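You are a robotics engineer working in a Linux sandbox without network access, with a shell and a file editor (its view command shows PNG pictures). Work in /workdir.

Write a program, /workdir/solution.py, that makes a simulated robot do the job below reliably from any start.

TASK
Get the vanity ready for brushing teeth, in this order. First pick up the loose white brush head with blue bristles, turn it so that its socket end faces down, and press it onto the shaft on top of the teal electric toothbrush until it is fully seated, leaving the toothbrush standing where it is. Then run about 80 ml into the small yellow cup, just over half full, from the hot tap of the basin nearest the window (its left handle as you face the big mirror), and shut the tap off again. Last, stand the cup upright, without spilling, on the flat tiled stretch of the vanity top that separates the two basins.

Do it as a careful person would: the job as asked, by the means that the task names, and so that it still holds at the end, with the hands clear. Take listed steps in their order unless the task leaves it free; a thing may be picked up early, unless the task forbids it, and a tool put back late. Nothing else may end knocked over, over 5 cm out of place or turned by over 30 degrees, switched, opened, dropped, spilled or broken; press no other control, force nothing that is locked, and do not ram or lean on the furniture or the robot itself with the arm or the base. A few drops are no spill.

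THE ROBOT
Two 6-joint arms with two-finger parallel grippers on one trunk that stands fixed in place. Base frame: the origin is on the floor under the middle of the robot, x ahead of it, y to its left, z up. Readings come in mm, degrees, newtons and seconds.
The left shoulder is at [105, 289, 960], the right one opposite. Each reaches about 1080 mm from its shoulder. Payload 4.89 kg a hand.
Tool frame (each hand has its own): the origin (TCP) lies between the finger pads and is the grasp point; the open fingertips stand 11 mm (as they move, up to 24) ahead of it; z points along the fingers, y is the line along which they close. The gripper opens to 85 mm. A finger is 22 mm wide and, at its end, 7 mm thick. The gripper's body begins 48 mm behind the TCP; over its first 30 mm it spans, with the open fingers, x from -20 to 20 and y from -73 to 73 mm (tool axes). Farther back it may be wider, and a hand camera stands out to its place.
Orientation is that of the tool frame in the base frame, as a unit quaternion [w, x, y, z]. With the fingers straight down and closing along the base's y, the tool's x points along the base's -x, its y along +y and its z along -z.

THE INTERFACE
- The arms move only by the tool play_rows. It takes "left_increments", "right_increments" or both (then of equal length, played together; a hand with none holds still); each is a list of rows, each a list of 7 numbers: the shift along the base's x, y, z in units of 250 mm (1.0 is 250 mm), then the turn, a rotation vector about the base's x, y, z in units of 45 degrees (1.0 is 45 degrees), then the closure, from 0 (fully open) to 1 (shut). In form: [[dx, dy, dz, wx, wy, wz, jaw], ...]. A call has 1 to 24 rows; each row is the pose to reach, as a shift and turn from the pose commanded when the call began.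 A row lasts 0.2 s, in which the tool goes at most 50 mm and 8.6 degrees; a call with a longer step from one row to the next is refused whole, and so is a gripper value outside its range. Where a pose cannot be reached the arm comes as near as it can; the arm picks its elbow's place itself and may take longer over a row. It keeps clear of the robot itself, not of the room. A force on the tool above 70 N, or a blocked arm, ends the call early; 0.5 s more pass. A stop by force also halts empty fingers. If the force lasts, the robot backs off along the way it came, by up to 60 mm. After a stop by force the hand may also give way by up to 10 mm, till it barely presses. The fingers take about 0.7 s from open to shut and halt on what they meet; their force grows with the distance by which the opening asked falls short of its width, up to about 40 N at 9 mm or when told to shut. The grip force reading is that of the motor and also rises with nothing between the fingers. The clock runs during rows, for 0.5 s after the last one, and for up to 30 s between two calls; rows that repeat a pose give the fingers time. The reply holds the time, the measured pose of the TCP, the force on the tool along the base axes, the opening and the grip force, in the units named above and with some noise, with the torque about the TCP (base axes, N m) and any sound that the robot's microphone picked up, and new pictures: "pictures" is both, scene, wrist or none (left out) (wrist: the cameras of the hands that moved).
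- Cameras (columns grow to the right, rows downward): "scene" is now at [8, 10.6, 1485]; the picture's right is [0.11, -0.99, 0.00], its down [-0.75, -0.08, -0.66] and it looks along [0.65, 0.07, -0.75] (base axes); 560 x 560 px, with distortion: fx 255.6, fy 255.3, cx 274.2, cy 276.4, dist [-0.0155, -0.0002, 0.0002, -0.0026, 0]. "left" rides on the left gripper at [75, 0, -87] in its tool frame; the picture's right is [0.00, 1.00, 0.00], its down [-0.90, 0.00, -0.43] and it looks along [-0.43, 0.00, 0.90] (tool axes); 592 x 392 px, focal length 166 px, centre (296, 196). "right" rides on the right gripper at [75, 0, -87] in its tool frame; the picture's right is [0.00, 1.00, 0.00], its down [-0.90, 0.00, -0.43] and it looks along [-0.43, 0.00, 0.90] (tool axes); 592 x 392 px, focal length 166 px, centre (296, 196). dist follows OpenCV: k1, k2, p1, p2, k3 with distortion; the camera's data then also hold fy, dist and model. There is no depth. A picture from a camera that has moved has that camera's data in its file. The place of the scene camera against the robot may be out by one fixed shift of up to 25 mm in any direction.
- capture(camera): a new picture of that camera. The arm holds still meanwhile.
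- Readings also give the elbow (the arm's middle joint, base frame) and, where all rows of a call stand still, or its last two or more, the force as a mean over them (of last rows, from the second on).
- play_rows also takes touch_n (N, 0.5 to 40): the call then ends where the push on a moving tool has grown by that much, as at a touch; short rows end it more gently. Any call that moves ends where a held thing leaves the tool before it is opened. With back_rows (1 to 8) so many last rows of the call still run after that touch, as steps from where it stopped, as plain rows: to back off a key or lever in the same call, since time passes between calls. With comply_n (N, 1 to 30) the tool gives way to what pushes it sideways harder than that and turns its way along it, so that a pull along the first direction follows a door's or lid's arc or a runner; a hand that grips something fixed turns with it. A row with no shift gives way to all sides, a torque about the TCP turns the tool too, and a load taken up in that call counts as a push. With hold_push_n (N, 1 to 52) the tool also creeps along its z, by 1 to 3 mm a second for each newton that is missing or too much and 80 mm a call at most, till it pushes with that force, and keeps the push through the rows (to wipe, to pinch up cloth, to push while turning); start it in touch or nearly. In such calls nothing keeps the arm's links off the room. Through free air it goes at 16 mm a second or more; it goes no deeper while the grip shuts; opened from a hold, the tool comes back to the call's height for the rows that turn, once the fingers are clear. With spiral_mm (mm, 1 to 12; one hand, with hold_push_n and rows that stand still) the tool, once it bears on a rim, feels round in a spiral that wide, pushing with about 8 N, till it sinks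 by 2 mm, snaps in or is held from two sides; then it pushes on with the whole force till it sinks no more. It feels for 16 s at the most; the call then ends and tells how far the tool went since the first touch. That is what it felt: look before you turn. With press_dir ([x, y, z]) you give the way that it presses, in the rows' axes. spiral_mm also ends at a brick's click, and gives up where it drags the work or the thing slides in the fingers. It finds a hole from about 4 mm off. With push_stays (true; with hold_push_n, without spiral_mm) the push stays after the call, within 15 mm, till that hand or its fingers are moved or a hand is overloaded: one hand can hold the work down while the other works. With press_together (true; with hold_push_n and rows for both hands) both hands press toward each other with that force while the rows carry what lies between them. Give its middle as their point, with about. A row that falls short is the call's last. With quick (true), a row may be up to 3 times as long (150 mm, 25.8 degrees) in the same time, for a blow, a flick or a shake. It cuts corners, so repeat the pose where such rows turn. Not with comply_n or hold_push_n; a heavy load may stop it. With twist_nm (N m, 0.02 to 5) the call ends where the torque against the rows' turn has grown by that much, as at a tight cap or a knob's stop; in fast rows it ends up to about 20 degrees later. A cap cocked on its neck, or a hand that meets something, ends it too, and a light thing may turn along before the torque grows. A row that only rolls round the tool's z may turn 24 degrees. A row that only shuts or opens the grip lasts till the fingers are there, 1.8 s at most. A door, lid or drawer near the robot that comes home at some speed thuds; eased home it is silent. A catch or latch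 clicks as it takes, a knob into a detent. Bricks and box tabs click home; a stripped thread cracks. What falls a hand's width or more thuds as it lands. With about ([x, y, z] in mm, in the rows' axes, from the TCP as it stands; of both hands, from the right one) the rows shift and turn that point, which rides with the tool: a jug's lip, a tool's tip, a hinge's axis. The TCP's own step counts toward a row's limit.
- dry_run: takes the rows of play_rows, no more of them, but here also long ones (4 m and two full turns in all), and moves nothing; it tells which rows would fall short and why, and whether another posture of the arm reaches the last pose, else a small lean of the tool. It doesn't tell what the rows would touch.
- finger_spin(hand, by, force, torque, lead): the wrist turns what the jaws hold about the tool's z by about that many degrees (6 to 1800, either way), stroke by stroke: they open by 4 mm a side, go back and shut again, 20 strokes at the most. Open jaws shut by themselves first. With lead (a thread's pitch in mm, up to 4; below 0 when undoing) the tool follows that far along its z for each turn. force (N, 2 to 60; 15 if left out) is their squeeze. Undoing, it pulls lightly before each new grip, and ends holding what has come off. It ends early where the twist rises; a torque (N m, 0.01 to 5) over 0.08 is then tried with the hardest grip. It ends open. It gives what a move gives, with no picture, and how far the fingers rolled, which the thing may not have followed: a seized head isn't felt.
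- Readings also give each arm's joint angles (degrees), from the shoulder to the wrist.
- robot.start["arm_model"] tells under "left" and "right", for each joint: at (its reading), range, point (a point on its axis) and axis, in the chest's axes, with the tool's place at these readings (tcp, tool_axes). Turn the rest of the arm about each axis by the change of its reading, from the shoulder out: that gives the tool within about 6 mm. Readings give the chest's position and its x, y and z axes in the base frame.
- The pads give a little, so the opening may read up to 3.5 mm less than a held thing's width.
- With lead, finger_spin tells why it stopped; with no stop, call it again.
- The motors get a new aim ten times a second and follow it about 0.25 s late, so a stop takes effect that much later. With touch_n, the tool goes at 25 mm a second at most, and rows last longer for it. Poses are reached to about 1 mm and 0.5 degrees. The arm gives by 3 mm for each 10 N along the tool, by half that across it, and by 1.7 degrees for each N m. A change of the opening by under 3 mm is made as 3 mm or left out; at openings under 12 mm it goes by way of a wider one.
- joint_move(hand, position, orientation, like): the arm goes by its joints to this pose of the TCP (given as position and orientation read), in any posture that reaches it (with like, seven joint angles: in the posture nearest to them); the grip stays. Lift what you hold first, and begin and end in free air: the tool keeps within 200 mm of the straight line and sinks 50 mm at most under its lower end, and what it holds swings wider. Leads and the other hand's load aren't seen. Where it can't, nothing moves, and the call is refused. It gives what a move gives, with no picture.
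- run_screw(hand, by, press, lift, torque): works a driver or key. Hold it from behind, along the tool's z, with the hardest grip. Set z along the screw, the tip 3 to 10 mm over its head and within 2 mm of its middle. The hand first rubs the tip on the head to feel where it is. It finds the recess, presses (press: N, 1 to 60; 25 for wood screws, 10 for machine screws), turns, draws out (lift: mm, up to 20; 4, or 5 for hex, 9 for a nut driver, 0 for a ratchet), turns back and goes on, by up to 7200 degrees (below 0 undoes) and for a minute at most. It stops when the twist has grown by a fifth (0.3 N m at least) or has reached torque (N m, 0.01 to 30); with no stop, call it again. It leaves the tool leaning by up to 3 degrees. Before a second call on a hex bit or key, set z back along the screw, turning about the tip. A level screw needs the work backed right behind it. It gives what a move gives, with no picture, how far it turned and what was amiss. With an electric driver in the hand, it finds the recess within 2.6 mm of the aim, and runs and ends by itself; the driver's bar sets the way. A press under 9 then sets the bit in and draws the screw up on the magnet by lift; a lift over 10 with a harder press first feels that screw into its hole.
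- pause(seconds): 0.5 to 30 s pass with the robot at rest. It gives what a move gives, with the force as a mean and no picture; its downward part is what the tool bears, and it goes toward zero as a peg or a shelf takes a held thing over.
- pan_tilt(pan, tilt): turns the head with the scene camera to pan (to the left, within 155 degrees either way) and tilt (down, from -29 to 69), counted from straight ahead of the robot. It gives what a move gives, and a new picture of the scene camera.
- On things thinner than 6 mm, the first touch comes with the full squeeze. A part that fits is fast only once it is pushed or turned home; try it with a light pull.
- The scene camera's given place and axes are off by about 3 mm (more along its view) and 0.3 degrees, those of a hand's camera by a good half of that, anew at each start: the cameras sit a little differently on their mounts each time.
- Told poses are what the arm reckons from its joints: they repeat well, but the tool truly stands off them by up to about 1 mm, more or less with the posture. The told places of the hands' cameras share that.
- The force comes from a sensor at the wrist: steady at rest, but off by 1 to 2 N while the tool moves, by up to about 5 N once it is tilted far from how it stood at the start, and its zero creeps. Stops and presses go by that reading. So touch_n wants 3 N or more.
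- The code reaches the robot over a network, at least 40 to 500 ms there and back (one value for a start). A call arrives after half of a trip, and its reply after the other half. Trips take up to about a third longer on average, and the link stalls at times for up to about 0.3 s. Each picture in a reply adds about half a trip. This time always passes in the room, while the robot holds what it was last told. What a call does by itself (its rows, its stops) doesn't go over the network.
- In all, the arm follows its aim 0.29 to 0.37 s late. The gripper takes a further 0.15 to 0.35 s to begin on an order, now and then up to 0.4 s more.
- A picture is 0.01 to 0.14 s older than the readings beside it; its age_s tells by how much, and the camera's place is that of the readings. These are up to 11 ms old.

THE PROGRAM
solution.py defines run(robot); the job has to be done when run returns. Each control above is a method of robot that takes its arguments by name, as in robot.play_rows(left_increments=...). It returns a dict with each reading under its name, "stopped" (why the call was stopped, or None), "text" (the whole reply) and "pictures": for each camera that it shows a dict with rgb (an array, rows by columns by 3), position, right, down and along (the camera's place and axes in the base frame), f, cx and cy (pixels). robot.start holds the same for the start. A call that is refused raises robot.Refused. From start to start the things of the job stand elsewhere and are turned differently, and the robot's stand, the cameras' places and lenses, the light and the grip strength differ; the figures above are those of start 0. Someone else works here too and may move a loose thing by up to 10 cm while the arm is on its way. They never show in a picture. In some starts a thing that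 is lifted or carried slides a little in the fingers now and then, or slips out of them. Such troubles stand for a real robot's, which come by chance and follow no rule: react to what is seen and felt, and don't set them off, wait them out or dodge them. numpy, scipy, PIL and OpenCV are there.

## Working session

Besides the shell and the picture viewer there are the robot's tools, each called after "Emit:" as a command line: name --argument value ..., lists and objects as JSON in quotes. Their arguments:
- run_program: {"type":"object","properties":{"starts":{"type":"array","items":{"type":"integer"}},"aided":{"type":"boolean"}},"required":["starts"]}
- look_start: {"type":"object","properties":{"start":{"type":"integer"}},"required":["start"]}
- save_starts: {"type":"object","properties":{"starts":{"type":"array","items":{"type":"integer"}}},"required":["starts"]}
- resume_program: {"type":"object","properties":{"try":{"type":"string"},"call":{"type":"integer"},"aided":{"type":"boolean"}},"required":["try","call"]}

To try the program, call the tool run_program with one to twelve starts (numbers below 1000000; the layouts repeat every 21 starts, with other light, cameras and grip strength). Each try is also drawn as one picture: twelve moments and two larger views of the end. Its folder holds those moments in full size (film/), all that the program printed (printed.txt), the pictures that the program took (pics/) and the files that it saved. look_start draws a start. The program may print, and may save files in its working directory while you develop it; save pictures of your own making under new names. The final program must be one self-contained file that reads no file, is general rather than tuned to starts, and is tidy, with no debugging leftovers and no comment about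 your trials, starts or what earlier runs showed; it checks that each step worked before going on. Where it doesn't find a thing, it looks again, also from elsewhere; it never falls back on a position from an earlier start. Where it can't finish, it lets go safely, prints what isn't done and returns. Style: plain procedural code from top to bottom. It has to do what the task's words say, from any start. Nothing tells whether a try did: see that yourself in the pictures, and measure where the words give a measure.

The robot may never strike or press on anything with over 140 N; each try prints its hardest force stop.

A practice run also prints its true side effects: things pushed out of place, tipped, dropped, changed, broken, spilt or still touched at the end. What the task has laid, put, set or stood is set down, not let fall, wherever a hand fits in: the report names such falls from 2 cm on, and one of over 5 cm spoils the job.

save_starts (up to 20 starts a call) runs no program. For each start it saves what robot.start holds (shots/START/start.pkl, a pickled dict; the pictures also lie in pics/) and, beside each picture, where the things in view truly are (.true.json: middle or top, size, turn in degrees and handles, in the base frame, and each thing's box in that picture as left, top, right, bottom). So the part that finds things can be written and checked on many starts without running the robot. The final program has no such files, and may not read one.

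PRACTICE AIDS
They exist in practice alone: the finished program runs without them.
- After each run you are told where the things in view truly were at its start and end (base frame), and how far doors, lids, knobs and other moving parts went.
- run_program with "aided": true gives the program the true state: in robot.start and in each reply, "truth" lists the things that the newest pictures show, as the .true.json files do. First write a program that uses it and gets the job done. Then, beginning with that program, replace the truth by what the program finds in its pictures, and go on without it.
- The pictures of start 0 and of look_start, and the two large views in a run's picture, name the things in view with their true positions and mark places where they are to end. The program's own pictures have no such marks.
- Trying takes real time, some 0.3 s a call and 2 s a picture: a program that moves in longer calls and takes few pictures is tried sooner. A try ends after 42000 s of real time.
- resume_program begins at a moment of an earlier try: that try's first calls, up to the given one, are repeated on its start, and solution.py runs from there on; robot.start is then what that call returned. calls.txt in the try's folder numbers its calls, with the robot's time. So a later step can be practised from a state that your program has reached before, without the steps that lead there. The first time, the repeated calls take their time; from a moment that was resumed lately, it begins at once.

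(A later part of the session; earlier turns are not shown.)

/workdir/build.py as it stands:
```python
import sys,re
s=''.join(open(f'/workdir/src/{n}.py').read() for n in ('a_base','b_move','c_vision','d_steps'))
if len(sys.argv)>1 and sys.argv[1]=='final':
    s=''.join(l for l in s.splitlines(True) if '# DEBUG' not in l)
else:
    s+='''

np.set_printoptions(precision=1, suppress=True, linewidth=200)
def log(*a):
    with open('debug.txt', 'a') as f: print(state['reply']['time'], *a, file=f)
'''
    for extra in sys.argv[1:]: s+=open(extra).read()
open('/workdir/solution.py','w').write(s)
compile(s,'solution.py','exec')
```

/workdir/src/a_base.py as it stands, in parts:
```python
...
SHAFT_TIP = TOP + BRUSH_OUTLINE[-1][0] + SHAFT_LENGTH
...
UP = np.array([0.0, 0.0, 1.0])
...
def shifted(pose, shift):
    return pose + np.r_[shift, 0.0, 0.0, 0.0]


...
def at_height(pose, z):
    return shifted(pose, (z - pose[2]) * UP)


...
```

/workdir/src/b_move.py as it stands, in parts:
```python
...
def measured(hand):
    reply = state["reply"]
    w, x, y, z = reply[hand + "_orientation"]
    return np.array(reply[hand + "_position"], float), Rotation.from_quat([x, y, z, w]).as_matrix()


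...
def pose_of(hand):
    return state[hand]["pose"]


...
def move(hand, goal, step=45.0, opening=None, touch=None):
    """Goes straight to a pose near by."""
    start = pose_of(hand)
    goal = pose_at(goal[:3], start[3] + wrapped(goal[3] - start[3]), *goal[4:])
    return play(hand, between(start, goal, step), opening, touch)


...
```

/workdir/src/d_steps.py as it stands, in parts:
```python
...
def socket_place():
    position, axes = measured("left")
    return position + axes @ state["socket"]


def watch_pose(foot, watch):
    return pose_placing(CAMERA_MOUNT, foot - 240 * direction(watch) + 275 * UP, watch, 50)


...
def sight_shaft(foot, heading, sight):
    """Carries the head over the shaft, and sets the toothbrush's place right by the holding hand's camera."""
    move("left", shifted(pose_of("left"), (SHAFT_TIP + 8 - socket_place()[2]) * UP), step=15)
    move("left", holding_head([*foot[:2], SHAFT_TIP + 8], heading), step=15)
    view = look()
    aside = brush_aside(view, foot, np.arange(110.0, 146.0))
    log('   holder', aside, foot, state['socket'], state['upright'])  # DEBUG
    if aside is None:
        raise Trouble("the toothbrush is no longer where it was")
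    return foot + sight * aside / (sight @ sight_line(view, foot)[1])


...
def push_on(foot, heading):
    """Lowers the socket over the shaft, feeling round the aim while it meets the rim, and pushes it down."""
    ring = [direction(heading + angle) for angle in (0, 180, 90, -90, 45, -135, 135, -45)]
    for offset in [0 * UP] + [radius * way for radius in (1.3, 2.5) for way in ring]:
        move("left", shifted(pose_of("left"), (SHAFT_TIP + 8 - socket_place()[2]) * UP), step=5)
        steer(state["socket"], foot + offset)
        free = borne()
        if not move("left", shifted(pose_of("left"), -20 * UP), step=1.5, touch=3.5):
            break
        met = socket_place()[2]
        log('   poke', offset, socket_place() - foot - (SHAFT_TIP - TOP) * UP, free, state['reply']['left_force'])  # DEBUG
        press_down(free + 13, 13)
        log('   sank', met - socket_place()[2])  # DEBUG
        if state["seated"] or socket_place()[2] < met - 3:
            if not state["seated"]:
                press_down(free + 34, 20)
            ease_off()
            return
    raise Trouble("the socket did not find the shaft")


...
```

```bash
cd /workdir && python - <<'EOF'
p='src/d_steps.py'; s=open(p).read()
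s=s.replace('''def watch_pose(foot, watch):''','''def raise_over_shaft(step):
    rise = SHAFT_TIP + 8 - socket_place()[2]
    move("left", at_height(pose_of("left"), measured("left")[0][2] + rise), step)


def watch_pose(foot, watch):''',1)
s=s.replace('''    move("left", shifted(pose_of("left"), (SHAFT_TIP + 8 - socket_place()[2]) * UP), step=15)
''','''    raise_over_shaft(15)
''')
s=s.replace('''        move("left", shifted(pose_of("left"), (SHAFT_TIP + 8 - socket_place()[2]) * UP), step=5)
''','''        raise_over_shaft(5)
''')
open(p,'w').write(s)
EOF
grep -n "raise_over_shaft" src/d_steps.py; python build.py; cat dev/t2.py | head -30
python - <<'EOF'
import re,glob,numpy as np
for f in sorted(glob.glob('/workdir/runs/024_*/debug.txt')):
    for l in open(f):
        if 'cup in hand' in l: print(f[-22:-10], l.strip()[:140])
EOF
```

```text
333:def raise_over_shaft(step):
410:    raise_over_shaft(15)
444:        raise_over_shaft(5)
import sys,json,numpy as np
sys.path.insert(0,'/workdir')
from PIL import Image
import solution as S
S.log=lambda *a: print(*a)
def load(p):
    d=json.load(open(p+'.json')); d['rgb']=np.array(Image.open(p+'.png').convert('RGB')); return S.prepared(d)
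if __name__=='__main__':
    foot=np.array([577.0,114.2,913])
    for n in (31,33,44,46,48,55):
        v=load('runs/015_start1/pics/%03d_right'%n)
        a=S.brush_aside(v,foot,np.arange(60.,125.))
        print(n,a,S.head_before_brush(v,foot-38*S.sight_line(v,foot)[0]+127*S.UP))
    foot=np.array([689.7,92.6,913])
    for n in (32,34,133):
        v=load('runs/015_start0/pics/%03d_right'%n)
        a=S.brush_aside(v,foot,np.arange(60.,125.))
        print(n,a,S.head_before_brush(v,foot-38*S.sight_line(v,foot)[0]+127*S.UP))
/024_start13 202.9    cup in hand [-0.8 -0.3 -0. ] 0.99 36.5 [85 84 79 77 75 73 68 71 71 71 75 83 83 82 84 85]
/024_start13 219.4    cup in hand [-0.9 -0.1  0.6] 0.98 37.25 [91 85 79 78 78 68 66 66 69 74 79 77 79 82 80 80]
/024_start13 226.5    cup in hand [-0.8 -0.5  0.5] 0.98 37.0 [49 30 24 59 73 70 65 64 66 70 76 77 80 77 81 84]
/024_start13 231.7    cup in hand [-0.7 -0.5  0.4] 0.98 37.0 [35 23 22 26 57 67 59 54 61 67 77 77 79 81 82 80]
/024_start13 284.2    cup in hand [-1.5 -0.1  1.3] 0.99 36.75 [70 37 11  9 23 68 75 72 76 74 78 80 81 82 85 84]
/024_start17 187.3    cup in hand [  2.3  -0.7 -11.3] 0.97 30.25 [50 64 72 77 81 83 85 82 80 75 72 68 67 65 66 65 68 70 73]
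/024_start17 215.3    cup in hand [  2.1  -0.8 -11.2] 0.97 30.25 [33 34 34 35 41 37 68 81 78 71 70 66 64 65 65 67 68 70 73]
/024_start17 222.9    cup in hand [  2.1  -0.8 -11.1] 0.97 30.25 [30 30 33 34 37 40 42 39 64 74 70 67 66 66 67 66 68 72 73]
/024_start17 284.5    cup in hand [ 2.7 -1.4 -4. ] 0.98 35.0 [42  7  5  6  7  8 35 81 79 80 81 82 85 84 83 84 84]
s/024_start3 184.1    cup in hand [-0.7  0.6 -1.3] 0.99 35.0 [82 80 81 80 81 73 67 66 66 68 70 74 78 82 84 83 84]
s/024_start3 201.5    cup in hand [-1.1  0.1 -0.9] 0.99 35.25 [76 48 78 79 78 71 65 63 67 67 70 73 77 81 82 82 83]
s/024_start3 207.8    cup in hand [-1.   0.1 -0.8] 0.99 35.5 [77 38 26 26 48 68 65 63 63 64 67 72 75 77 81 81 81]
s/024_start3 255.5    cup in hand [-0.1  0.3 -0. ] 0.98 36.0 [61 16  9 10 44 78 77 77 76 76 78 74 72 77 81 84]
s/024_start4 123.6    cup in hand [ 1.5  0.3 -2.1] 0.97 36.25 [88 83 80 80 81 77 75 68 66 68 68 72 76 78 80 83]
s/024_start4 142.4    cup in hand [ 1.5  0.4 -1.9] 0.98 36.0 [79 59 56 78 77 76 72 68 66 68 67 71 68 72 80 82]
s/024_start4 149.3    cup in hand [ 1.4  0.3 -1.9] 0.98 36.0 [77 61 40 41 40 59 69 67 62 66 69 71 75 78 79 80]
s/024_start4 197.1    cup in hand [ 0.1 -0.4 -1.5] 0.98 35.25 [41  6  5  6  6  6  6 69 74 78 78 82 83 83 78 79 84]
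s/024_start6 155.1    cup in hand [ 0.2  0.1 -0.3] 0.98 36.5 [86 85 83 81 73 64 59 59 60 62 64 67 76 78 82 82]
s/024_start6 170.4    cup in hand [ 0.1 -0.2 -0.1] 0.98 36.5 [45 75 82 81 74 65 60 59 60 63 65 67 74 77 80 81]
s/024_start6 177.0    cup in hand [ 0.2 -0.1 -0.2] 0.98 36.5 [28  4  2  7 57 64 60 59 58 61 63 67 74 77 80 81]
s/024_start6 225.4    cup in hand [-1.1  0.5  1.1] 0.99 36.25 [37  7  9  7 12 77 81 80 76 77 78 78 80 81 85 84]
s/024_start7 176.3    cup in hand [-1.2  0.9  1.9] 0.97 38.0 [83 79 78 78 79 78 73 75 75 75 77 77 77 82 82]
s/024_start7 192.9    cup in hand [-1.   0.3  2.8] 0.97 38.25 [84 52 79 78 76 75 72 73 74 75 76 76 78 79 79]
s/024_start7 199.2    cup in hand [-1.4  0.2  2.8] 0.97 38.0 [79 44 28 30 46 73 71 72 74 75 76 76 80 81 81]
s/024_start7 246.3    cup in hand [-2.5  0.7  3.6] 0.98 37.75 [71 23 16 22 28 71 82 80 80 81 82 84 84 84 84 84]
```

Emit:
run_program --starts '[5,12,14,15,18,19,20,100,101,106,107,113]'

```text
start 5: the program ran to its end; ended at 262 s after 155 calls; force stops 0; side effects: none; picture: runs/027_start5/film.png
truly, at the start (base frame, mm): electric toothbrush middle [705.0, 148.0, 996.0], turned -37.0 degrees; rinse cup middle [795.0, 55.0, 948.0], turned 163.0 degrees; vanity top top [720.0, -60.0, 913.0], turned 0.0 degrees; grey cleaning cloth middle [529.0, 337.0, 926.0], its own corners [[425.0, 253.0, 867.0], [670.0, 289.0, 933.0], [667.0, 368.0, 895.0], [413.0, 414.0, 874.0]], 36% lying open; orange cleaning cloth middle [627.0, -101.0, 945.0], its own corners [[594.0, -234.0, 916.0], [742.0, -111.0, 916.0], [684.0, -11.0, 916.0], [494.0, -50.0, 916.0]], 57% lying open; window side safety outlet test button middle [700.0, 891.0, 1129.0], slid to -0.0 (shut 0.0, open 2.0); window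 side safety outlet reset button middle [700.0, 891.0, 1113.0], slid to -0.0 (shut 0.0, open 2.0); window side drain stopper middle [685.0, 515.0, 801.0], slid to 0.0 (shut 0.0, open 8.0); window side cold tap middle [888.0, 424.0, 959.0], turned to 0.0 degrees (shut 0.0, open 80.0)
truly, at the end (base frame, mm): electric toothbrush middle [704.0, 148.0, 996.0], turned -37.0 degrees; rinse cup middle [861.0, 133.0, 948.0], turned -135.0 degrees; vanity top top [720.0, -60.0, 913.0], turned 0.0 degrees; worn toothbrush head middle [702.0, 147.0, 1098.0], turned -70.0 degrees; orange cleaning cloth middle [627.0, -101.0, 945.0], its own corners [[594.0, -234.0, 916.0], [742.0, -111.0, 916.0], [684.0, -11.0, 916.0], [494.0, -50.0, 916.0]], 57% lying open; grey cleaning cloth middle [529.0, 337.0, 926.0], its own corners [[425.0, 253.0, 867.0], [670.0, 289.0, 933.0], [667.0, 368.0, 895.0], [413.0, 414.0, 874.0]], 36% lying open
truly, parts that move: window side safety outlet test button slides from 0 (shut) to 2 (open) mm: -0 at the start, -0 to -0 on the way, -0 at the end; window side safety outlet reset button slides from 0 (shut) to 2 (open) mm: -0 at the start, -0 to -0 on the way, -0 at the end; window side drain stopper slides from 0 (shut) to 8 (open) mm: 0 at the start, 0 to 0 on the way, 0 at the end; window side cold tap turns from 0 (shut) to 80 (open) degrees: 0 at the start, 0 to 0 on the way, 0 at the end; window side hot tap turns from 0 (shut) to 80 (open) degrees: 0 at the start, 0 to 9.3 on the way, 0 at the end; dish soap bottle lid turns from 0 (shut) to 150 (open) degrees: -0 at the start, -0 to -0 on the way, -0 at the end; electric toothbrush start button slides from 0 (shut) to 2 (open) mm: -0 at the start, -0 to -0 on the way, -0 at the end;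 window side top vanity drawer slides from 0 (shut) to 350 (open) mm: 0 at the start, 0 to 0 on the way, 0 at the end
Trouble: the toothbrush does not stay in one place
The cup holds about 83 ml.
Done.

start 12: the program ran to its end; ended at 251 s after 165 calls; force stops 0; side effects: none; picture: runs/027_start12/film.png
truly, at the start (base frame, mm): electric toothbrush middle [550.0, 135.0, 996.0], turned -66.0 degrees; rinse cup middle [838.0, 160.0, 948.0], turned 115.0 degrees; vanity top top [720.0, 40.0, 913.0], turned 0.0 degrees; orange cleaning cloth middle [627.0, -1.0, 945.0], its own corners [[594.0, -134.0, 916.0], [742.0, -11.0, 916.0], [684.0, 89.0, 916.0], [494.0, 50.0, 916.0]], 57% lying open; grey cleaning cloth middle [529.0, 437.0, 926.0], its own corners [[425.0, 353.0, 867.0], [670.0, 389.0, 933.0], [667.0, 468.0, 895.0], [413.0, 514.0, 874.0]], 36% lying open
truly, at the end (base frame, mm): electric toothbrush middle [549.0, 135.0, 996.0], turned -66.0 degrees; rinse cup middle [864.0, 235.0, 948.0], turned 122.0 degrees; vanity top top [720.0, 40.0, 913.0], turned 0.0 degrees; worn toothbrush head middle [548.0, 132.0, 1098.0], turned -31.0 degrees; orange cleaning cloth middle [627.0, -1.0, 945.0], its own corners [[594.0, -134.0, 916.0], [742.0, -11.0, 916.0], [684.0, 89.0, 916.0], [494.0, 50.0, 916.0]], 57% lying open; grey cleaning cloth middle [529.0, 437.0, 926.0], its own corners [[425.0, 353.0, 867.0], [670.0, 389.0, 933.0], [667.0, 468.0, 895.0], [413.0, 514.0, 874.0]], 36% lying open
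truly, parts that move: window side cold tap turns from 0 (shut) to 80 (open) degrees: 0 at the start, 0 to 0 on the way, 0 at the end; window side drain stopper slides from 0 (shut) to 8 (open) mm: 0 at the start, 0 to 0 on the way, 0 at the end; electric toothbrush start button slides from 0 (shut) to 2 (open) mm: -0 at the start, -0 to -0 on the way, -0 at the end; window side top vanity drawer slides from 0 (shut) to 350 (open) mm: 0 at the start, 0 to 0 on the way, 0 at the end; dish soap bottle lid turns from 0 (shut) to 150 (open) degrees: -0 at the start, -0 to -0 on the way, -0 at the end; window side drain lift rod slides from 0 (shut) to 24 (open) mm: -0 at the start, -0 to -0 on the way, -0 at the end; window side hot tap turns from 0 (shut) to 80 (open) degrees: 0 at the start, 0 to 9.4 on the way, 0 at the end
The cup holds about 83 ml.
Done.

start 14: the program ran to its end; ended at 250 s after 143 calls; force stops 0; side effects: none; picture: runs/027_start14/film.png
truly, at the start (base frame, mm): electric toothbrush middle [700.0, 195.0, 996.0], turned -11.0 degrees; rinse cup middle [757.0, 83.0, 948.0], turned -162.0 degrees; vanity top top [670.0, -60.0, 913.0], turned 0.0 degrees; grey cleaning cloth middle [479.0, 337.0, 926.0], its own corners [[375.0, 253.0, 867.0], [620.0, 289.0, 933.0], [617.0, 368.0, 895.0], [363.0, 414.0, 874.0]], 36% lying open; orange cleaning cloth middle [577.0, -101.0, 945.0], its own corners [[544.0, -234.0, 916.0], [692.0, -111.0, 916.0], [634.0, -11.0, 916.0], [444.0, -50.0, 916.0]], 57% lying open; worn toothbrush head middle [565.0, 187.0, 920.0], turned 90.0 degrees
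truly, at the end (base frame, mm): electric toothbrush middle [700.0, 194.0, 996.0], turned -11.0 degrees; rinse cup middle [638.0, 135.0, 948.0], turned 180.0 degrees; vanity top top [670.0, -60.0, 913.0], turned 0.0 degrees; worn toothbrush head middle [699.0, 193.0, 1098.0], turned -38.0 degrees; electric toothbrush start button middle [697.0, 179.0, 1013.0], slid to -0.0 (shut 0.0, open 2.0); orange cleaning cloth middle [577.0, -101.0, 945.0], its own corners [[544.0, -234.0, 916.0], [692.0, -111.0, 916.0], [634.0, -11.0, 916.0], [444.0, -50.0, 916.0]], 57% lying open; grey cleaning cloth middle [479.0, 337.0, 926.0], its own corners [[375.0, 253.0, 867.0], [620.0, 289.0, 933.0], [617.0, 368.0, 895.0], [363.0, 414.0, 874.0]], 36% lying open
truly, parts that move: window side cold tap turns from 0 (shut) to 80 (open) degrees: 0 at the start, 0 to 0 on the way, 0 at the end; window side hot tap turns from 0 (shut) to 80 (open) degrees: 0 at the start, 0 to 8.5 on the way, 0 at the end; electric toothbrush start button slides from 0 (shut) to 2 (open) mm: -0 at the start, -0 to -0 on the way, -0 at the end; window side drain stopper slides from 0 (shut) to 8 (open) mm: 0 at the start, 0 to 0 on the way, 0 at the end; window side top vanity drawer slides from 0 (shut) to 350 (open) mm: 0 at the start, 0 to 0 on the way, 0 at the end; dish soap bottle lid turns from 0 (shut) to 150 (open) degrees: -0 at the start, -0 to -0 on the way, -0 at the end; window side drain lift rod slides from 0 (shut) to 24 (open) mm: -0 at the start, -0 to -0 on the way, -0 at the end
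The cup holds about 96 ml.
Done.

start 15: the program ran to its end; ended at 79 s after 37 calls; force stops 0; side effects: none; picture: runs/027_start15/film.png
truly, at the start (base frame, mm): electric toothbrush middle [762.0, -50.0, 996.0], turned 96.0 degrees; rinse cup middle [826.0, 122.0, 948.0], turned -119.0 degrees; vanity top top [720.0, -60.0, 913.0], turned 0.0 degrees; grey cleaning cloth middle [529.0, 337.0, 926.0], its own corners [[425.0, 253.0, 867.0], [670.0, 289.0, 933.0], [667.0, 368.0, 895.0], [413.0, 414.0, 874.0]], 36% lying open; measuring tub lid middle [524.0, -938.0, 1118.0], turned -60.0 degrees
truly, at the end (base frame, mm): electric toothbrush middle [762.0, -50.0, 996.0], turned 96.0 degrees; rinse cup middle [826.0, 122.0, 948.0], turned -119.0 degrees; vanity top top [720.0, -60.0, 913.0], turned 0.0 degrees; worn toothbrush head middle [622.0, 136.0, 920.0], turned 91.0 degrees; orange cleaning cloth middle [627.0, -101.0, 945.0], its own corners [[594.0, -234.0, 916.0], [742.0, -111.0, 916.0], [684.0, -11.0, 916.0], [494.0, -50.0, 916.0]], 57% lying open; grey cleaning cloth middle [529.0, 337.0, 926.0], its own corners [[425.0, 253.0, 867.0], [670.0, 289.0, 933.0], [667.0, 368.0, 895.0], [413.0, 414.0, 874.0]], 36% lying open
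truly, parts that move: window side cold tap turns from 0 (shut) to 80 (open) degrees: 0 at the start, 0 to 0 on the way, 0 at the end; window side hot tap turns from 0 (shut) to 80 (open) degrees: 0 at the start, 0 to 0 on the way, 0 at the end; window side drain stopper slides from 0 (shut) to 8 (open) mm: 0 at the start, 0 to 0 on the way, 0 at the end; electric toothbrush start button slides from 0 (shut) to 2 (open) mm: -0 at the start, -0 to -0 on the way, -0 at the end; window side top vanity drawer slides from 0 (shut) to 350 (open) mm: 0 at the start, 0 to 0 on the way, 0 at the end
Trouble: there is no room for the hands at the toothbrush
Trouble: there is no room for the hands at the toothbrush
Trouble: there is no room for the hands at the toothbrush
Trouble: there is no room for the hands at the toothbrush
Trouble: there is no room for the hands at the toothbrush
Trouble: there is no room for the hands at the toothbrush
Trouble: there is no room for the hands at the toothbrush
Trouble: there is no room for the hands at the toothbrush
Stopped: the trouble lasts
Not done: fitting the brush head, filling the cup, standing the cup between the basins.

start 18: the program ran to its end; ended at 261 s after 151 calls; force stops 0; side effects: none; picture: runs/027_start18/film.png
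truly, at the start (base frame, mm): electric toothbrush middle [531.0, 106.0, 996.0], turned -128.0 degrees; rinse cup middle [721.0, 174.0, 948.0], turned 146.0 degrees; vanity top top [720.0, -60.0, 913.0], turned 0.0 degrees; orange cleaning cloth middle [627.0, -101.0, 945.0], its own corners [[594.0, -234.0, 916.0], [742.0, -111.0, 916.0], [684.0, -11.0, 916.0], [494.0, -50.0, 916.0]], 57% lying open; grey cleaning cloth middle [529.0, 337.0, 926.0], its own corners [[425.0, 253.0, 867.0], [670.0, 289.0, 933.0], [667.0, 368.0, 895.0], [413.0, 414.0, 874.0]], 36% lying open; worn toothbrush head middle [615.0, 187.0, 920.0], turned 90.0 degrees
truly, at the end (base frame, mm): electric toothbrush middle [531.0, 106.0, 996.0], turned -128.0 degrees; rinse cup middle [862.0, 136.0, 948.0], turned 123.0 degrees; vanity top top [720.0, -60.0, 913.0], turned 0.0 degrees; worn toothbrush head middle [529.0, 104.0, 1098.0], turned -38.0 degrees; orange cleaning cloth middle [627.0, -101.0, 945.0], its own corners [[594.0, -234.0, 916.0], [742.0, -111.0, 916.0], [684.0, -11.0, 916.0], [494.0, -50.0, 916.0]], 57% lying open; grey cleaning cloth middle [529.0, 337.0, 926.0], its own corners [[425.0, 253.0, 867.0], [670.0, 289.0, 933.0], [667.0, 368.0, 895.0], [413.0, 414.0, 874.0]], 36% lying open
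truly, parts that move: window side cold tap turns from 0 (shut) to 80 (open) degrees: 0 at the start, 0 to 0 on the way, 0 at the end; window side hot tap turns from 0 (shut) to 80 (open) degrees: 0 at the start, 0 to 12.7 on the way, 0 at the end; electric toothbrush start button slides from 0 (shut) to 2 (open) mm: -0 at the start, -0 to -0 on the way, -0 at the end; window side drain stopper slides from 0 (shut) to 8 (open) mm: 0 at the start, 0 to 0 on the way, 0 at the end; window side top vanity drawer slides from 0 (shut) to 350 (open) mm: 0 at the start, 0 to 0 on the way, 0 at the end; dish soap bottle lid turns from 0 (shut) to 150 (open) degrees: -0 at the start, -0 to -0 on the way, -0 at the end; window side drain lift rod slides from 0 (shut) to 24 (open) mm: -0 at the start, -0 to -0 on the way, -0 at the end
The cup holds about 86 ml.
Done.

start 19: the program ran to its end; ended at 228 s after 140 calls; force stops 0; side effects: none; picture: runs/027_start19/film.png
truly, at the start (base frame, mm): electric toothbrush middle [507.0, 80.0, 996.0], turned 77.0 degrees; rinse cup middle [797.0, 47.0, 948.0], turned 102.0 degrees; vanity top top [720.0, -60.0, 913.0], turned 0.0 degrees; orange cleaning cloth middle [627.0, -101.0, 945.0], its own corners [[594.0, -234.0, 916.0], [742.0, -111.0, 916.0], [684.0, -11.0, 916.0], [494.0, -50.0, 916.0]], 57% lying open; grey cleaning cloth middle [529.0, 337.0, 926.0], its own corners [[425.0, 253.0, 867.0], [670.0, 289.0, 933.0], [667.0, 368.0, 895.0], [413.0, 414.0, 874.0]], 36% lying open
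truly, at the end (base frame, mm): electric toothbrush middle [506.0, 80.0, 996.0], turned 77.0 degrees; rinse cup middle [867.0, 136.0, 948.0], turned 89.0 degrees; vanity top top [720.0, -60.0, 913.0], turned 0.0 degrees; worn toothbrush head middle [505.0, 78.0, 1098.0], turned -39.0 degrees; orange cleaning cloth middle [627.0, -101.0, 945.0], its own corners [[594.0, -234.0, 916.0], [742.0, -111.0, 916.0], [684.0, -11.0, 916.0], [494.0, -50.0, 916.0]], 57% lying open; grey cleaning cloth middle [529.0, 337.0, 926.0], its own corners [[425.0, 253.0, 867.0], [670.0, 289.0, 933.0], [667.0, 368.0, 895.0], [413.0, 414.0, 874.0]], 36% lying open; dish soap bottle lid middle [777.0, -352.0, 1107.0], turned to -0.0 degrees (shut 0.0, open 150.0)
truly, parts that move: dish soap bottle lid turns from 0 (shut) to 150 (open) degrees: -0 at the start, -0 to -0 on the way, -0 at the end; window side cold tap turns from 0 (shut) to 80 (open) degrees: 0 at the start, 0 to 0 on the way, 0 at the end; window side hot tap turns from 0 (shut) to 80 (open) degrees: 0 at the start, 0 to 10 on the way, 0 at the end; electric toothbrush start button slides from 0 (shut) to 2 (open) mm: -0 at the start, -0 to -0 on the way, -0 at the end; window side drain stopper slides from 0 (shut) to 8 (open) mm: 0 at the start, 0 to 0 on the way, 0 at the end; window side top vanity drawer slides from 0 (shut) to 350 (open) mm: 0 at the start, 0 to 0 on the way, 0 at the end; window side drain lift rod slides from 0 (shut) to 24 (open) mm: -0 at the start, -0 to -0 on the way, -0 at the end
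The cup holds about 80 ml.
Done.

start 20: the program ran to its end; ended at 269 s after 172 calls; force stops 0; side effects: none; picture: runs/027_start20/film.png
truly, at the start (base frame, mm): electric toothbrush middle [446.0, 132.0, 996.0], turned 58.0 degrees; rinse cup middle [799.0, 42.0, 948.0], turned 172.0 degrees; vanity top top [670.0, -60.0, 913.0], turned 0.0 degrees; grey cleaning cloth middle [479.0, 337.0, 926.0], its own corners [[375.0, 253.0, 867.0], [620.0, 289.0, 933.0], [617.0, 368.0, 895.0], [363.0, 414.0, 874.0]], 36% lying open; orange cleaning cloth middle [577.0, -101.0, 945.0], its own corners [[544.0, -234.0, 916.0], [692.0, -111.0, 916.0], [634.0, -11.0, 916.0], [444.0, -50.0, 916.0]], 57% lying open; worn toothbrush head middle [565.0, 187.0, 920.0], turned 90.0 degrees; dish soap bottle lid middle [644.0, -312.0, 1107.0], turned to -0.0 degrees (shut 0.0, open 150.0)
truly, at the end (base frame, mm): electric toothbrush middle [446.0, 132.0, 996.0], turned 59.0 degrees; rinse cup middle [813.0, 138.0, 948.0], turned 158.0 degrees; vanity top top [670.0, -60.0, 913.0], turned 0.0 degrees; worn toothbrush head middle [444.0, 131.0, 1098.0], turned -67.0 degrees; dish soap bottle lid middle [644.0, -312.0, 1107.0], turned to -0.0 degrees (shut 0.0, open 150.0); orange cleaning cloth middle [577.0, -101.0, 945.0], its own corners [[544.0, -234.0, 916.0], [692.0, -111.0, 916.0], [634.0, -11.0, 916.0], [444.0, -50.0, 916.0]], 57% lying open; dish soap bottle middle [645.0, -312.0, 1008.0], turned -62.0 degrees; grey cleaning cloth middle [479.0, 337.0, 926.0], its own corners [[375.0, 253.0, 867.0], [620.0, 289.0, 933.0], [617.0, 368.0, 895.0], [363.0, 414.0, 874.0]], 36% lying open
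truly, parts that move: dish soap bottle lid turns from 0 (shut) to 150 (open) degrees: -0 at the start, -0 to -0 on the way, -0 at the end; window side cold tap turns from 0 (shut) to 80 (open) degrees: 0 at the start, 0 to 0 on the way, 0 at the end; window side hot tap turns from 0 (shut) to 80 (open) degrees: 0 at the start, 0 to 9.4 on the way, 0 at the end; electric toothbrush start button slides from 0 (shut) to 2 (open) mm: -0 at the start, -0 to -0 on the way, -0 at the end; window side drain stopper slides from 0 (shut) to 8 (open) mm: 0 at the start, 0 to 0 on the way, 0 at the end; window side top vanity drawer slides from 0 (shut) to 350 (open) mm: 0 at the start, 0 to 0 on the way, 0 at the end; window side drain lift rod slides from 0 (shut) to 24 (open) mm: -0 at the start, -0 to -0 on the way, -0 at the end
The cup holds about 80 ml.
Done.

start 100: the program ran to its end; ended at 244 s after 153 calls; force stops 0; side effects: none; picture: runs/027_start100/film.png
truly, at the start (base frame, mm): electric toothbrush middle [632.0, 23.0, 996.0], turned -68.0 degrees; rinse cup middle [830.0, 58.0, 948.0], turned 12.0 degrees; grey cleaning cloth middle [529.0, 337.0, 926.0], its own corners [[425.0, 253.0, 867.0], [670.0, 289.0, 933.0], [667.0, 368.0, 895.0], [413.0, 414.0, 874.0]], 36% lying open; orange cleaning cloth middle [627.0, -101.0, 945.0], its own corners [[594.0, -234.0, 916.0], [742.0, -111.0, 916.0], [684.0, -11.0, 916.0], [494.0, -50.0, 916.0]], 57% lying open; worn toothbrush head middle [615.0, 187.0, 920.0], turned 90.0 degrees
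truly, at the end (base frame, mm): electric toothbrush middle [632.0, 23.0, 996.0], turned -68.0 degrees; rinse cup middle [867.0, 138.0, 948.0], turned -3.0 degrees; vanity top top [720.0, -60.0, 913.0], turned 0.0 degrees; worn toothbrush head middle [631.0, 21.0, 1098.0], turned -38.0 degrees; orange cleaning cloth middle [627.0, -101.0, 945.0], its own corners [[594.0, -234.0, 916.0], [742.0, -111.0, 916.0], [684.0, -11.0, 916.0], [494.0, -50.0, 916.0]], 57% lying open; grey cleaning cloth middle [529.0, 337.0, 926.0], its own corners [[425.0, 253.0, 867.0], [670.0, 289.0, 933.0], [667.0, 368.0, 895.0], [413.0, 414.0, 874.0]], 36% lying open
truly, parts that move: window side cold tap turns from 0 (shut) to 80 (open) degrees: 0 at the start, 0 to 0 on the way, 0 at the end; window side hot tap turns from 0 (shut) to 80 (open) degrees: 0 at the start, 0 to 9 on the way, 0 at the end; window side drain stopper slides from 0 (shut) to 8 (open) mm: 0 at the start, 0 to 0 on the way, 0 at the end; electric toothbrush start button slides from 0 (shut) to 2 (open) mm: -0 at the start, -0 to -0 on the way, -0 at the end; window side top vanity drawer slides from 0 (shut) to 350 (open) mm: 0 at the start, 0 to 0 on the way, 0 at the end; dish soap bottle lid turns from 0 (shut) to 150 (open) degrees: -0 at the start, -0 to -0 on the way, -0 at the end; window side drain lift rod slides from 0 (shut) to 24 (open) mm: -0 at the start, -0 to -0 on the way, -0 at the end
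The cup holds about 81 ml.
Done.

start 101: the program ran to its end; ended at 243 s after 145 calls; force stops 0; side effects: none; picture: runs/027_start101/film.png
truly, at the start (base frame, mm): electric toothbrush middle [779.0, -21.0, 996.0], turned 49.0 degrees; rinse cup middle [862.0, 227.0, 948.0], turned -32.0 degrees; vanity top top [720.0, -60.0, 913.0], turned 0.0 degrees; grey cleaning cloth middle [529.0, 337.0, 926.0], its own corners [[425.0, 253.0, 867.0], [670.0, 289.0, 933.0], [667.0, 368.0, 895.0], [413.0, 414.0, 874.0]], 36% lying open; worn toothbrush head middle [615.0, 187.0, 920.0], turned 90.0 degrees
truly, at the end (base frame, mm): electric toothbrush middle [779.0, -21.0, 996.0], turned 49.0 degrees; rinse cup middle [865.0, 134.0, 948.0], turned -31.0 degrees; vanity top top [720.0, -60.0, 913.0], turned 0.0 degrees; worn toothbrush head middle [777.0, -22.0, 1098.0], turned -70.0 degrees; orange cleaning cloth middle [627.0, -101.0, 945.0], its own corners [[594.0, -234.0, 916.0], [742.0, -111.0, 916.0], [684.0, -11.0, 916.0], [494.0, -50.0, 916.0]], 57% lying open; grey cleaning cloth middle [529.0, 337.0, 926.0], its own corners [[425.0, 253.0, 867.0], [670.0, 289.0, 933.0], [667.0, 368.0, 895.0], [413.0, 414.0, 874.0]], 36% lying open
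truly, parts that move: window side cold tap turns from 0 (shut) to 80 (open) degrees: 0 at the start, 0 to 0 on the way, 0 at the end; window side hot tap turns from 0 (shut) to 80 (open) degrees: 0 at the start, 0 to 8.6 on the way, 0 at the end; window side drain stopper slides from 0 (shut) to 8 (open) mm: 0 at the start, 0 to 0 on the way, 0 at the end; window side top vanity drawer slides from 0 (shut) to 350 (open) mm: 0 at the start, 0 to 0 on the way, 0 at the end; dish soap bottle lid turns from 0 (shut) to 150 (open) degrees: -0 at the start, -0 to -0 on the way, -0 at the end; window side drain lift rod slides from 0 (shut) to 24 (open) mm: -0 at the start, -0 to -0 on the way, -0 at the end; electric toothbrush start button slides from 0 (shut) to 2 (open) mm: -0 at the start, -0 to -0 on the way, -0 at the end
Trouble: the cup is no longer where it was
The cup holds about 83 ml.
Done.

start 106: the program ran to its end; ended at 209 s after 130 calls; force stops 0; side effects: none; picture: runs/027_start106/film.png
truly, at the start (base frame, mm): electric toothbrush middle [572.0, 113.0, 996.0], turned -102.0 degrees; rinse cup middle [837.0, 278.0, 948.0], turned 31.0 degrees; vanity top top [720.0, 40.0, 913.0], turned 0.0 degrees; grey cleaning cloth middle [529.0, 437.0, 926.0], its own corners [[425.0, 353.0, 867.0], [670.0, 389.0, 933.0], [667.0, 468.0, 895.0], [413.0, 514.0, 874.0]], 36% lying open; orange cleaning cloth middle [627.0, -1.0, 945.0], its own corners [[594.0, -134.0, 916.0], [742.0, -11.0, 916.0], [684.0, 89.0, 916.0], [494.0, 50.0, 916.0]], 57% lying open; worn toothbrush head middle [615.0, 287.0, 920.0], turned 90.0 degrees
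truly, at the end (base frame, mm): electric toothbrush middle [572.0, 113.0, 996.0], turned -101.0 degrees; rinse cup middle [862.0, 240.0, 948.0], turned 32.0 degrees; vanity top top [720.0, 40.0, 913.0], turned 0.0 degrees; worn toothbrush head middle [570.0, 111.0, 1098.0], turned -39.0 degrees; orange cleaning cloth middle [627.0, -1.0, 945.0], its own corners [[594.0, -134.0, 916.0], [742.0, -11.0, 916.0], [684.0, 89.0, 916.0], [494.0, 50.0, 916.0]], 57% lying open; grey cleaning cloth middle [529.0, 437.0, 926.0], its own corners [[425.0, 353.0, 867.0], [670.0, 389.0, 933.0], [667.0, 468.0, 895.0], [413.0, 514.0, 874.0]], 36% lying open
truly, parts that move: window side cold tap turns from 0 (shut) to 80 (open) degrees: 0 at the start, 0 to 0 on the way, 0 at the end; window side drain stopper slides from 0 (shut) to 8 (open) mm: 0 at the start, 0 to 0 on the way, 0 at the end; electric toothbrush start button slides from 0 (shut) to 2 (open) mm: -0 at the start, -0 to -0 on the way, -0 at the end; window side top vanity drawer slides from 0 (shut) to 350 (open) mm: 0 at the start, 0 to 0 on the way, 0 at the end; dish soap bottle lid turns from 0 (shut) to 150 (open) degrees: -0 at the start, -0 to -0 on the way, -0 at the end; window side drain lift rod slides from 0 (shut) to 24 (open) mm: -0 at the start, -0 to -0 on the way, -0 at the end; window side hot tap turns from 0 (shut) to 80 (open) degrees: 0 at the start, 0 to 10.3 on the way, 0 at the end
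The cup holds about 91 ml.
Done.

start 107: the program ran to its end; ended at 285 s after 161 calls; force stops 0; side effects: none; picture: runs/027_start107/film.png
truly, at the start (base frame, mm): electric toothbrush middle [855.0, 16.0, 996.0], turned 143.0 degrees; rinse cup middle [815.0, 278.0, 948.0], turned -57.0 degrees; vanity top top [720.0, -10.0, 913.0], turned 0.0 degrees; grey cleaning cloth middle [529.0, 387.0, 926.0], its own corners [[425.0, 303.0, 867.0], [670.0, 339.0, 933.0], [667.0, 418.0, 895.0], [413.0, 464.0, 874.0]], 36% lying open; measuring tub lid middle [524.0, -888.0, 1118.0], turned -60.0 degrees
truly, at the end (base frame, mm): electric toothbrush middle [855.0, 16.0, 996.0], turned 142.0 degrees; rinse cup middle [869.0, 183.0, 948.0], turned -42.0 degrees; vanity top top [720.0, -10.0, 913.0], turned 0.0 degrees; worn toothbrush head middle [854.0, 14.0, 1098.0], turned -23.0 degrees; orange cleaning cloth middle [627.0, -51.0, 945.0], its own corners [[594.0, -184.0, 916.0], [742.0, -61.0, 916.0], [684.0, 39.0, 916.0], [494.0, 0.0, 916.0]], 57% lying open; electric toothbrush start button middle [865.0, 29.0, 1013.0], slid to -0.0 (shut 0.0, open 2.0); grey cleaning cloth middle [529.0, 387.0, 926.0], its own corners [[425.0, 303.0, 867.0], [670.0, 339.0, 933.0], [667.0, 418.0, 895.0], [413.0, 464.0, 874.0]], 36% lying open
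truly, parts that move: window side cold tap turns from 0 (shut) to 80 (open) degrees: 0 at the start, 0 to 0 on the way, 0 at the end; window side drain stopper slides from 0 (shut) to 8 (open) mm: 0 at the start, 0 to 0 on the way, 0 at the end; window side top vanity drawer slides from 0 (shut) to 350 (open) mm: 0 at the start, 0 to 0 on the way, 0 at the end; dish soap bottle lid turns from 0 (shut) to 150 (open) degrees: -0 at the start, -0 to -0 on the way, -0 at the end; electric toothbrush start button slides from 0 (shut) to 2 (open) mm: -0 at the start, -0 to -0 on the way, -0 at the end; window side drain lift rod slides from 0 (shut) to 24 (open) mm: -0 at the start, -0 to -0 on the way, -0 at the end; window side hot tap turns from 0 (shut) to 80 (open) degrees: 0 at the start, 0 to 9.4 on the way, 0 at the end
Trouble: the cup is no longer where it was
The cup holds about 83 ml.
Done.

start 113: the program ran to its end; ended at 248 s after 141 calls; force stops 0; side effects: none; picture: runs/027_start113/film.png
truly, at the start (base frame, mm): electric toothbrush middle [488.0, 171.0, 996.0], turned -114.0 degrees; rinse cup middle [833.0, 136.0, 948.0], turned 84.0 degrees; vanity top top [720.0, -60.0, 913.0], turned 0.0 degrees; grey cleaning cloth middle [529.0, 337.0, 926.0], its own corners [[425.0, 253.0, 867.0], [670.0, 289.0, 933.0], [667.0, 368.0, 895.0], [413.0, 414.0, 874.0]], 36% lying open; orange cleaning cloth middle [627.0, -101.0, 945.0], its own corners [[594.0, -234.0, 916.0], [742.0, -111.0, 916.0], [684.0, -11.0, 916.0], [494.0, -50.0, 916.0]], 57% lying open; worn toothbrush head middle [615.0, 187.0, 920.0], turned 90.0 degrees
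truly, at the end (base frame, mm): electric toothbrush middle [488.0, 171.0, 996.0], turned -113.0 degrees; rinse cup middle [862.0, 133.0, 948.0], turned 78.0 degrees; vanity top top [720.0, -60.0, 913.0], turned 0.0 degrees; worn toothbrush head middle [486.0, 169.0, 1098.0], turned -58.0 degrees; orange cleaning cloth middle [627.0, -101.0, 945.0], its own corners [[594.0, -234.0, 916.0], [742.0, -111.0, 916.0], [684.0, -11.0, 916.0], [494.0, -50.0, 916.0]], 57% lying open; grey cleaning cloth middle [529.0, 337.0, 926.0], its own corners [[425.0, 253.0, 867.0], [670.0, 289.0, 933.0], [667.0, 368.0, 895.0], [413.0, 414.0, 874.0]], 36% lying open; dish soap bottle lid middle [777.0, -344.0, 1107.0], turned to -0.0 degrees (shut 0.0, open 150.0)
truly, parts that move: dish soap bottle lid turns from 0 (shut) to 150 (open) degrees: -0 at the start, -0 to -0 on the way, -0 at the end; window side cold tap turns from 0 (shut) to 80 (open) degrees: 0 at the start, 0 to 0 on the way, 0 at the end; window side hot tap turns from 0 (shut) to 80 (open) degrees: 0 at the start, 0 to 9 on the way, 0 at the end; electric toothbrush start button slides from 0 (shut) to 2 (open) mm: -0 at the start, -0 to -0 on the way, -0 at the end; window side drain stopper slides from 0 (shut) to 8 (open) mm: 0 at the start, 0 to 0 on the way, 0 at the end; window side top vanity drawer slides from 0 (shut) to 350 (open) mm: 0 at the start, 0 to 0 on the way, 0 at the end; window side drain lift rod slides from 0 (shut) to 24 (open) mm: -0 at the start, -0 to -0 on the way, -0 at the end
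The cup holds about 81 ml.
Done.
```

```bash
cd /workdir && for s in 14 106 18; do echo == $s; grep -E "volume|level|cup in hand|  t |lever|way" runs/027_start$s/debug.txt | sed 's/np.float64//g' | sed -E 's/([0-9]\.[0-9]{2})[0-9]+/\1/g' | cut -c1-140 | awk '/  t /{last=$0; next} {if(last){print last; last=""} print}' | tail -22; done; echo == 15; grep -v steer runs/027_start15/debug.txt | cut -c1-120 | head -50; echo == 5;  grep -E "teal|room|way|stop" runs/027_start5/debug.txt | cut -c1-120 | head -50
```

```text
== 14
95.2    way 76 9 239 [20. 19.] 1145.0
99.5    way 21 20 405 [20. 20.] 1151.0
107.6 lever 0.5 0.52
116.7    lever grip 0.0 10.0 39.6 [-7.5, -0.9, 0.0]
127.2 lever 9.0 0.6
127.2    way 84 27 585 [20. 19.] 1161.0
145.5    way 472 27 748 [20. 12.] 1024.0
153.5    cup in hand [-0.4  3.2  9.8] 0.91 43.5 [80 81 81 76 80 79 80 81 83 82 84 82 82]
171.7    t 16.8 171.3 3.50
174.9    cup in hand [0.  3.2 9.5] 0.92 42.75 [52 78 78 80 77 77 78 81 81 83 81 82 82]
174.9 volume None flow 3.50
182.5    cup in hand [-0.2  3.3  9.7] 0.92 43.0 [24 30 29 55 75 74 78 78 81 83 83 82 81]
182.5    level 49.5
182.5 volume 90.60 flow 3.50
182.5    way 191 18 468 [12. 20.] 1024.0
198.9 lever 9.0 0.58
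208.2    lever grip 10.0 -2.5 39.6 [-1.9, 0.2, 0.7]
219.0 lever 1.0 0.58
232.2    cup in hand [-1.6 -0.   0.3] 0.98 36.25 [35  7  3  2  3  4  5 18 66 79 73 73 73 79 81 84]
232.2    level 51.75
232.2 volume in hand 96.32
232.2    way 239 16 396 [20. 20.] 1022.0
== 106
37.9    way 187 18 485 [20. 20.] 1128.0
70.2    way 18 15 325 [20. 20.] 1219.0
89.8 lever 2.0 0.45
99.3    lever grip 0.0 10.0 39.5 [3.3, 0.8, 1.4]
110.2 lever 10.5 0.48
122.6    way 168 21 548 [20. 12.] 1024.0
127.8    cup in hand [ 1.8  0.4 -2.7] 0.98 36.0 [82 82 77 81 81 79 77 77 73 76 74 77 80 83 83 83]
146.7    t 17.8 125.4 3.32
149.7    cup in hand [ 1.5  0.3 -2.2] 0.98 36.0 [80 40 29 35 37 39 57 71 75 71 73 77 81 80 81 83]
149.7    level 48.25
149.7 volume 87.48 flow 3.32
149.7    way 191 18 468 [12. 20.] 1024.0
164.6 lever 12.0 0.54
173.6    lever grip 11.5 -2.5 39.5 [2.4, 1.1, 3.2]
183.8 lever 1.5 0.44
195.8    cup in hand [ 0.2 -0.9 -2.3] 0.98 35.25 [46 14  4  3  4  3  4 40 79 76 77 80 85 83 84 81 85]
195.8    level 49.75
195.8 volume in hand 91.23
195.8    way 9 9 160 [20. 20.] 998.0
== 18
115.2 lever 0.5 0.72
124.5    lever grip 0.0 10.0 39.6 [-2.5, -0.5, 0.5]
135.2 lever 7.0 0.71
145.4    lever grip 10.0 13.5 39.6 [-0.2, 1.3, 0.5]
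155.9 lever 10.5 0.66
170.4    way 88 20 524 [20. 12.] 1024.0
175.3    cup in hand [-0.3 -0.1 -0.2] 0.97 35.75 [82 74 74 79 81 82 78 74 72 72 72 73 76 79 80 82 81]
185.9    t 9.1 10.2 7.52
189.3    cup in hand [-0.5 -0.3  0.3] 0.97 36.0 [78 42 40 64 80 80 77 72 71 70 70 70 72 73 78 82]
189.3    level 41.75
189.3 volume 71.96 flow 7.52
194.3    cup in hand [-0.4 -0.2 -0.1] 0.97 36.0 [79 39 37 40 46 69 77 72 67 67 71 75 75 78 80 80]
194.3    level 45.0
194.3 volume 79.58 flow 7.52
194.3    way 191 18 468 [12. 20.] 1024.0
210.6 lever 11.5 0.65
220.6    lever grip 14.5 -0.5 40.0 [-1.5, 0.9, 0.6]
231.9 lever -0.5 0.63
246.0    cup in hand [-1.9  0.4  0.4] 0.99 36.0 [55 24  3  3  3 11 75 80 76 72 73 72 77 74 76 81]
246.0    level 47.5
246.0 volume in hand 85.63
246.0    way 9 9 170 [20. 20.] 998.0
== 15
5.1 vanity [714.6 518.   -0.2] 0.61 []
10.5    teal [760.4 -49.3] 0.92
10.5    yellow [822.4 121.2] 0.94
12.6    teal [761.7 -48.6] 0.94
12.6    yellow [825.  120.7] 0.9
12.6 fingers [np.float64(0.3430045286205449), np.float64(0.613045583254774), None]
15.9    teal [760.7 -51.8] 0.92
15.9    yellow [821.4 119.6] 0.94
15.9 head [558.  342.2   0.7] 0.81 66 12 -0.73
15.9 head [512.8 317.4 168.9] 0.81 63 2 -0.75
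15.9 head [580.5 188.8  -0.1] 0.87 62 -10 0.26
15.9 head [532.4 317.8 173.3] 0.86 65 -5 -0.72
15.9 head [572.  341.6 169.1] 0.77 66 -9 -0.7
15.9 head [506.3 352.4 179.3] 0.77 63 -14 -0.48
15.9    room 34.0
15.9    head hold [580.5 188.8  -0.1] (42, 0, -15)
20.1    teal [717.4   8.3] 0.7
20.1 head [580.5 189.2  -1.6] 0.99 64 -9 0.32
20.1 head [ 514.3  362.1 -181.8] 0.73 65 -5 -0.52
20.1 head [829.6 412.7  83.2] 0.38 65 0 -1.32
20.1 head [572.8 347.8   6.6] 0.68 63 7 -0.86
20.1 head [562.  350.6   1.1] 0.7 62 9 -0.86
20.1 head [531.  321.  174.5] 0.87 68 -7 -0.73
20.1 head [888.2 453.9  55.2] 0.57 61 5 -0.42
20.1 head [791.4 379.8  52. ] 0.43 65 9 -1.39
20.1 head [516.4 321.4 172. ] 0.8 65 -8 -0.68
20.1 head [449.  357.9   5.9] 0.66 65 4 -0.63
23.6 head [580.8 189.5  -1.5] 0.99 64 -9 0.18
23.6 head [459.5 124.4 -91.5] 0.39 65 -11 0.21
23.6 head [ 685.   363.9 -181.1] 0.73 67 -8 -0.77
23.6 head [451.5 272.9  33.9] 0.41 65 -10 nan
23.6 head [792.7 -84.8 134. ] 0.41 65 7 -1.44
23.6 head [ 821.9  -20.1 -176.4] 0.46 66 6 -1.52
23.6 head [477.7 336.8 -11.7] 0.64 63 -1 -0.68
23.6 head [655.6 271.   56.3] 0.63 65 3 -1.02
23.6 head [639.2 338.5  -0.5] 0.52 67 -14 -1.02
23.6 head [613.7 335.1  -9.5] 0.47 63 -8 -0.86
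23.6 head [646.9 337.5  -3.1] 0.51 65 -4 -0.63
23.6 head [691.8 317.5  52.9] 0.61 66 -12 0.19
30.0 stop left stopped in row 11 (left hand): the force on the tool changed by as much as was asked; the commanded pose 
30.0    touched -0.8272727272727707 -0.8292293270653772
35.8    grip head 14.0 45.1
37.4    room -3.0
40.4    room -3.0
43.4    room -3.0
46.4    room -3.0
49.4    room -3.0
52.5    room -3.0
55.5    room -3.0
58.5    room -3.0
== 5
11.6    teal [696.2 148.2] 0.83
14.3    teal [701.4 147.2] 0.73
14.3    teal [1331.5  149.5] 0.77
18.3    teal [696.9 147.2] 0.83
18.3    room 8.9
30.1 stop left stopped in row 11 (left hand): the force on the tool changed by as much as was asked; the commanded pose 
37.1    room 33.5
37.1    way 89 22 568 [ 8. 20.] 1115.0
46.6    teal [708.  146.7] 0.74
48.9    teal [705.4 146.1] 0.86
48.9    room 33.2
51.4    teal [707.6 146.9] 0.73
54.6    teal [706.6 146.4] 0.85
54.6    room 33.0
57.1    teal [708.  146.7] 0.74
59.4    teal [705.8 145.4] 0.87
59.4    room 33.5
61.9    teal [707.9 146.7] 0.75
64.2    teal [705.9 145.4] 0.83
66.5    room 33.5
68.8    teal [707.8 147.1] 0.87
68.8    way 3 3 50 [20. 20.] 1144.0
70.3    teal [707.6 147.1] 0.78
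77.5    teal [731.   34.4] 0.54
86.3 stop left stopped in row 11 (left hand): the force on the tool changed by as much as was asked; the commanded pose 
100.2    teal [707.3 147.2] 0.9
103.9    way 20 18 396 [20. 20.] 1237.0
108.4    teal [698. 145.] 0.59
108.4    teal [1281.4  146.1] 0.75
112.3    teal [699.6  87.4] 0.58
112.3    way 9 9 171 [20. 11.] 1121.0
116.4    teal [702.1 148.1] 0.9
116.4    way 25 10 216 [11. 20.] 1121.0
120.9    teal [699.3 151.9] 0.69
149.2    teal [1323.5  115.6] 0.51
149.2    room 12.5
156.3    teal [699.6 147.7] 0.92
157.9    teal [700.4 148.1] 0.57
165.4    way 398 26 701 [20. 12.] 1024.0
196.7    room 24.1
196.7    way 191 18 468 [12. 20.] 1024.0
204.1 stop left stopped in row 9 (left hand): the force on the tool changed by as much as was asked; the commanded pose 
231.2    teal [1320.3  118.1] 0.55
231.2    room 25.4
245.5    room 28.2
245.5    way 9 9 160 [20. 20.] 998.0
251.0 stop left stopped in row 9 (left hand): the force on the tool changed by as much as was asked; the commanded pose 
256.6    teal [702.1 148. ] 0.92
257.8    way 18 17 410 [20. 20.] 1257.0
```

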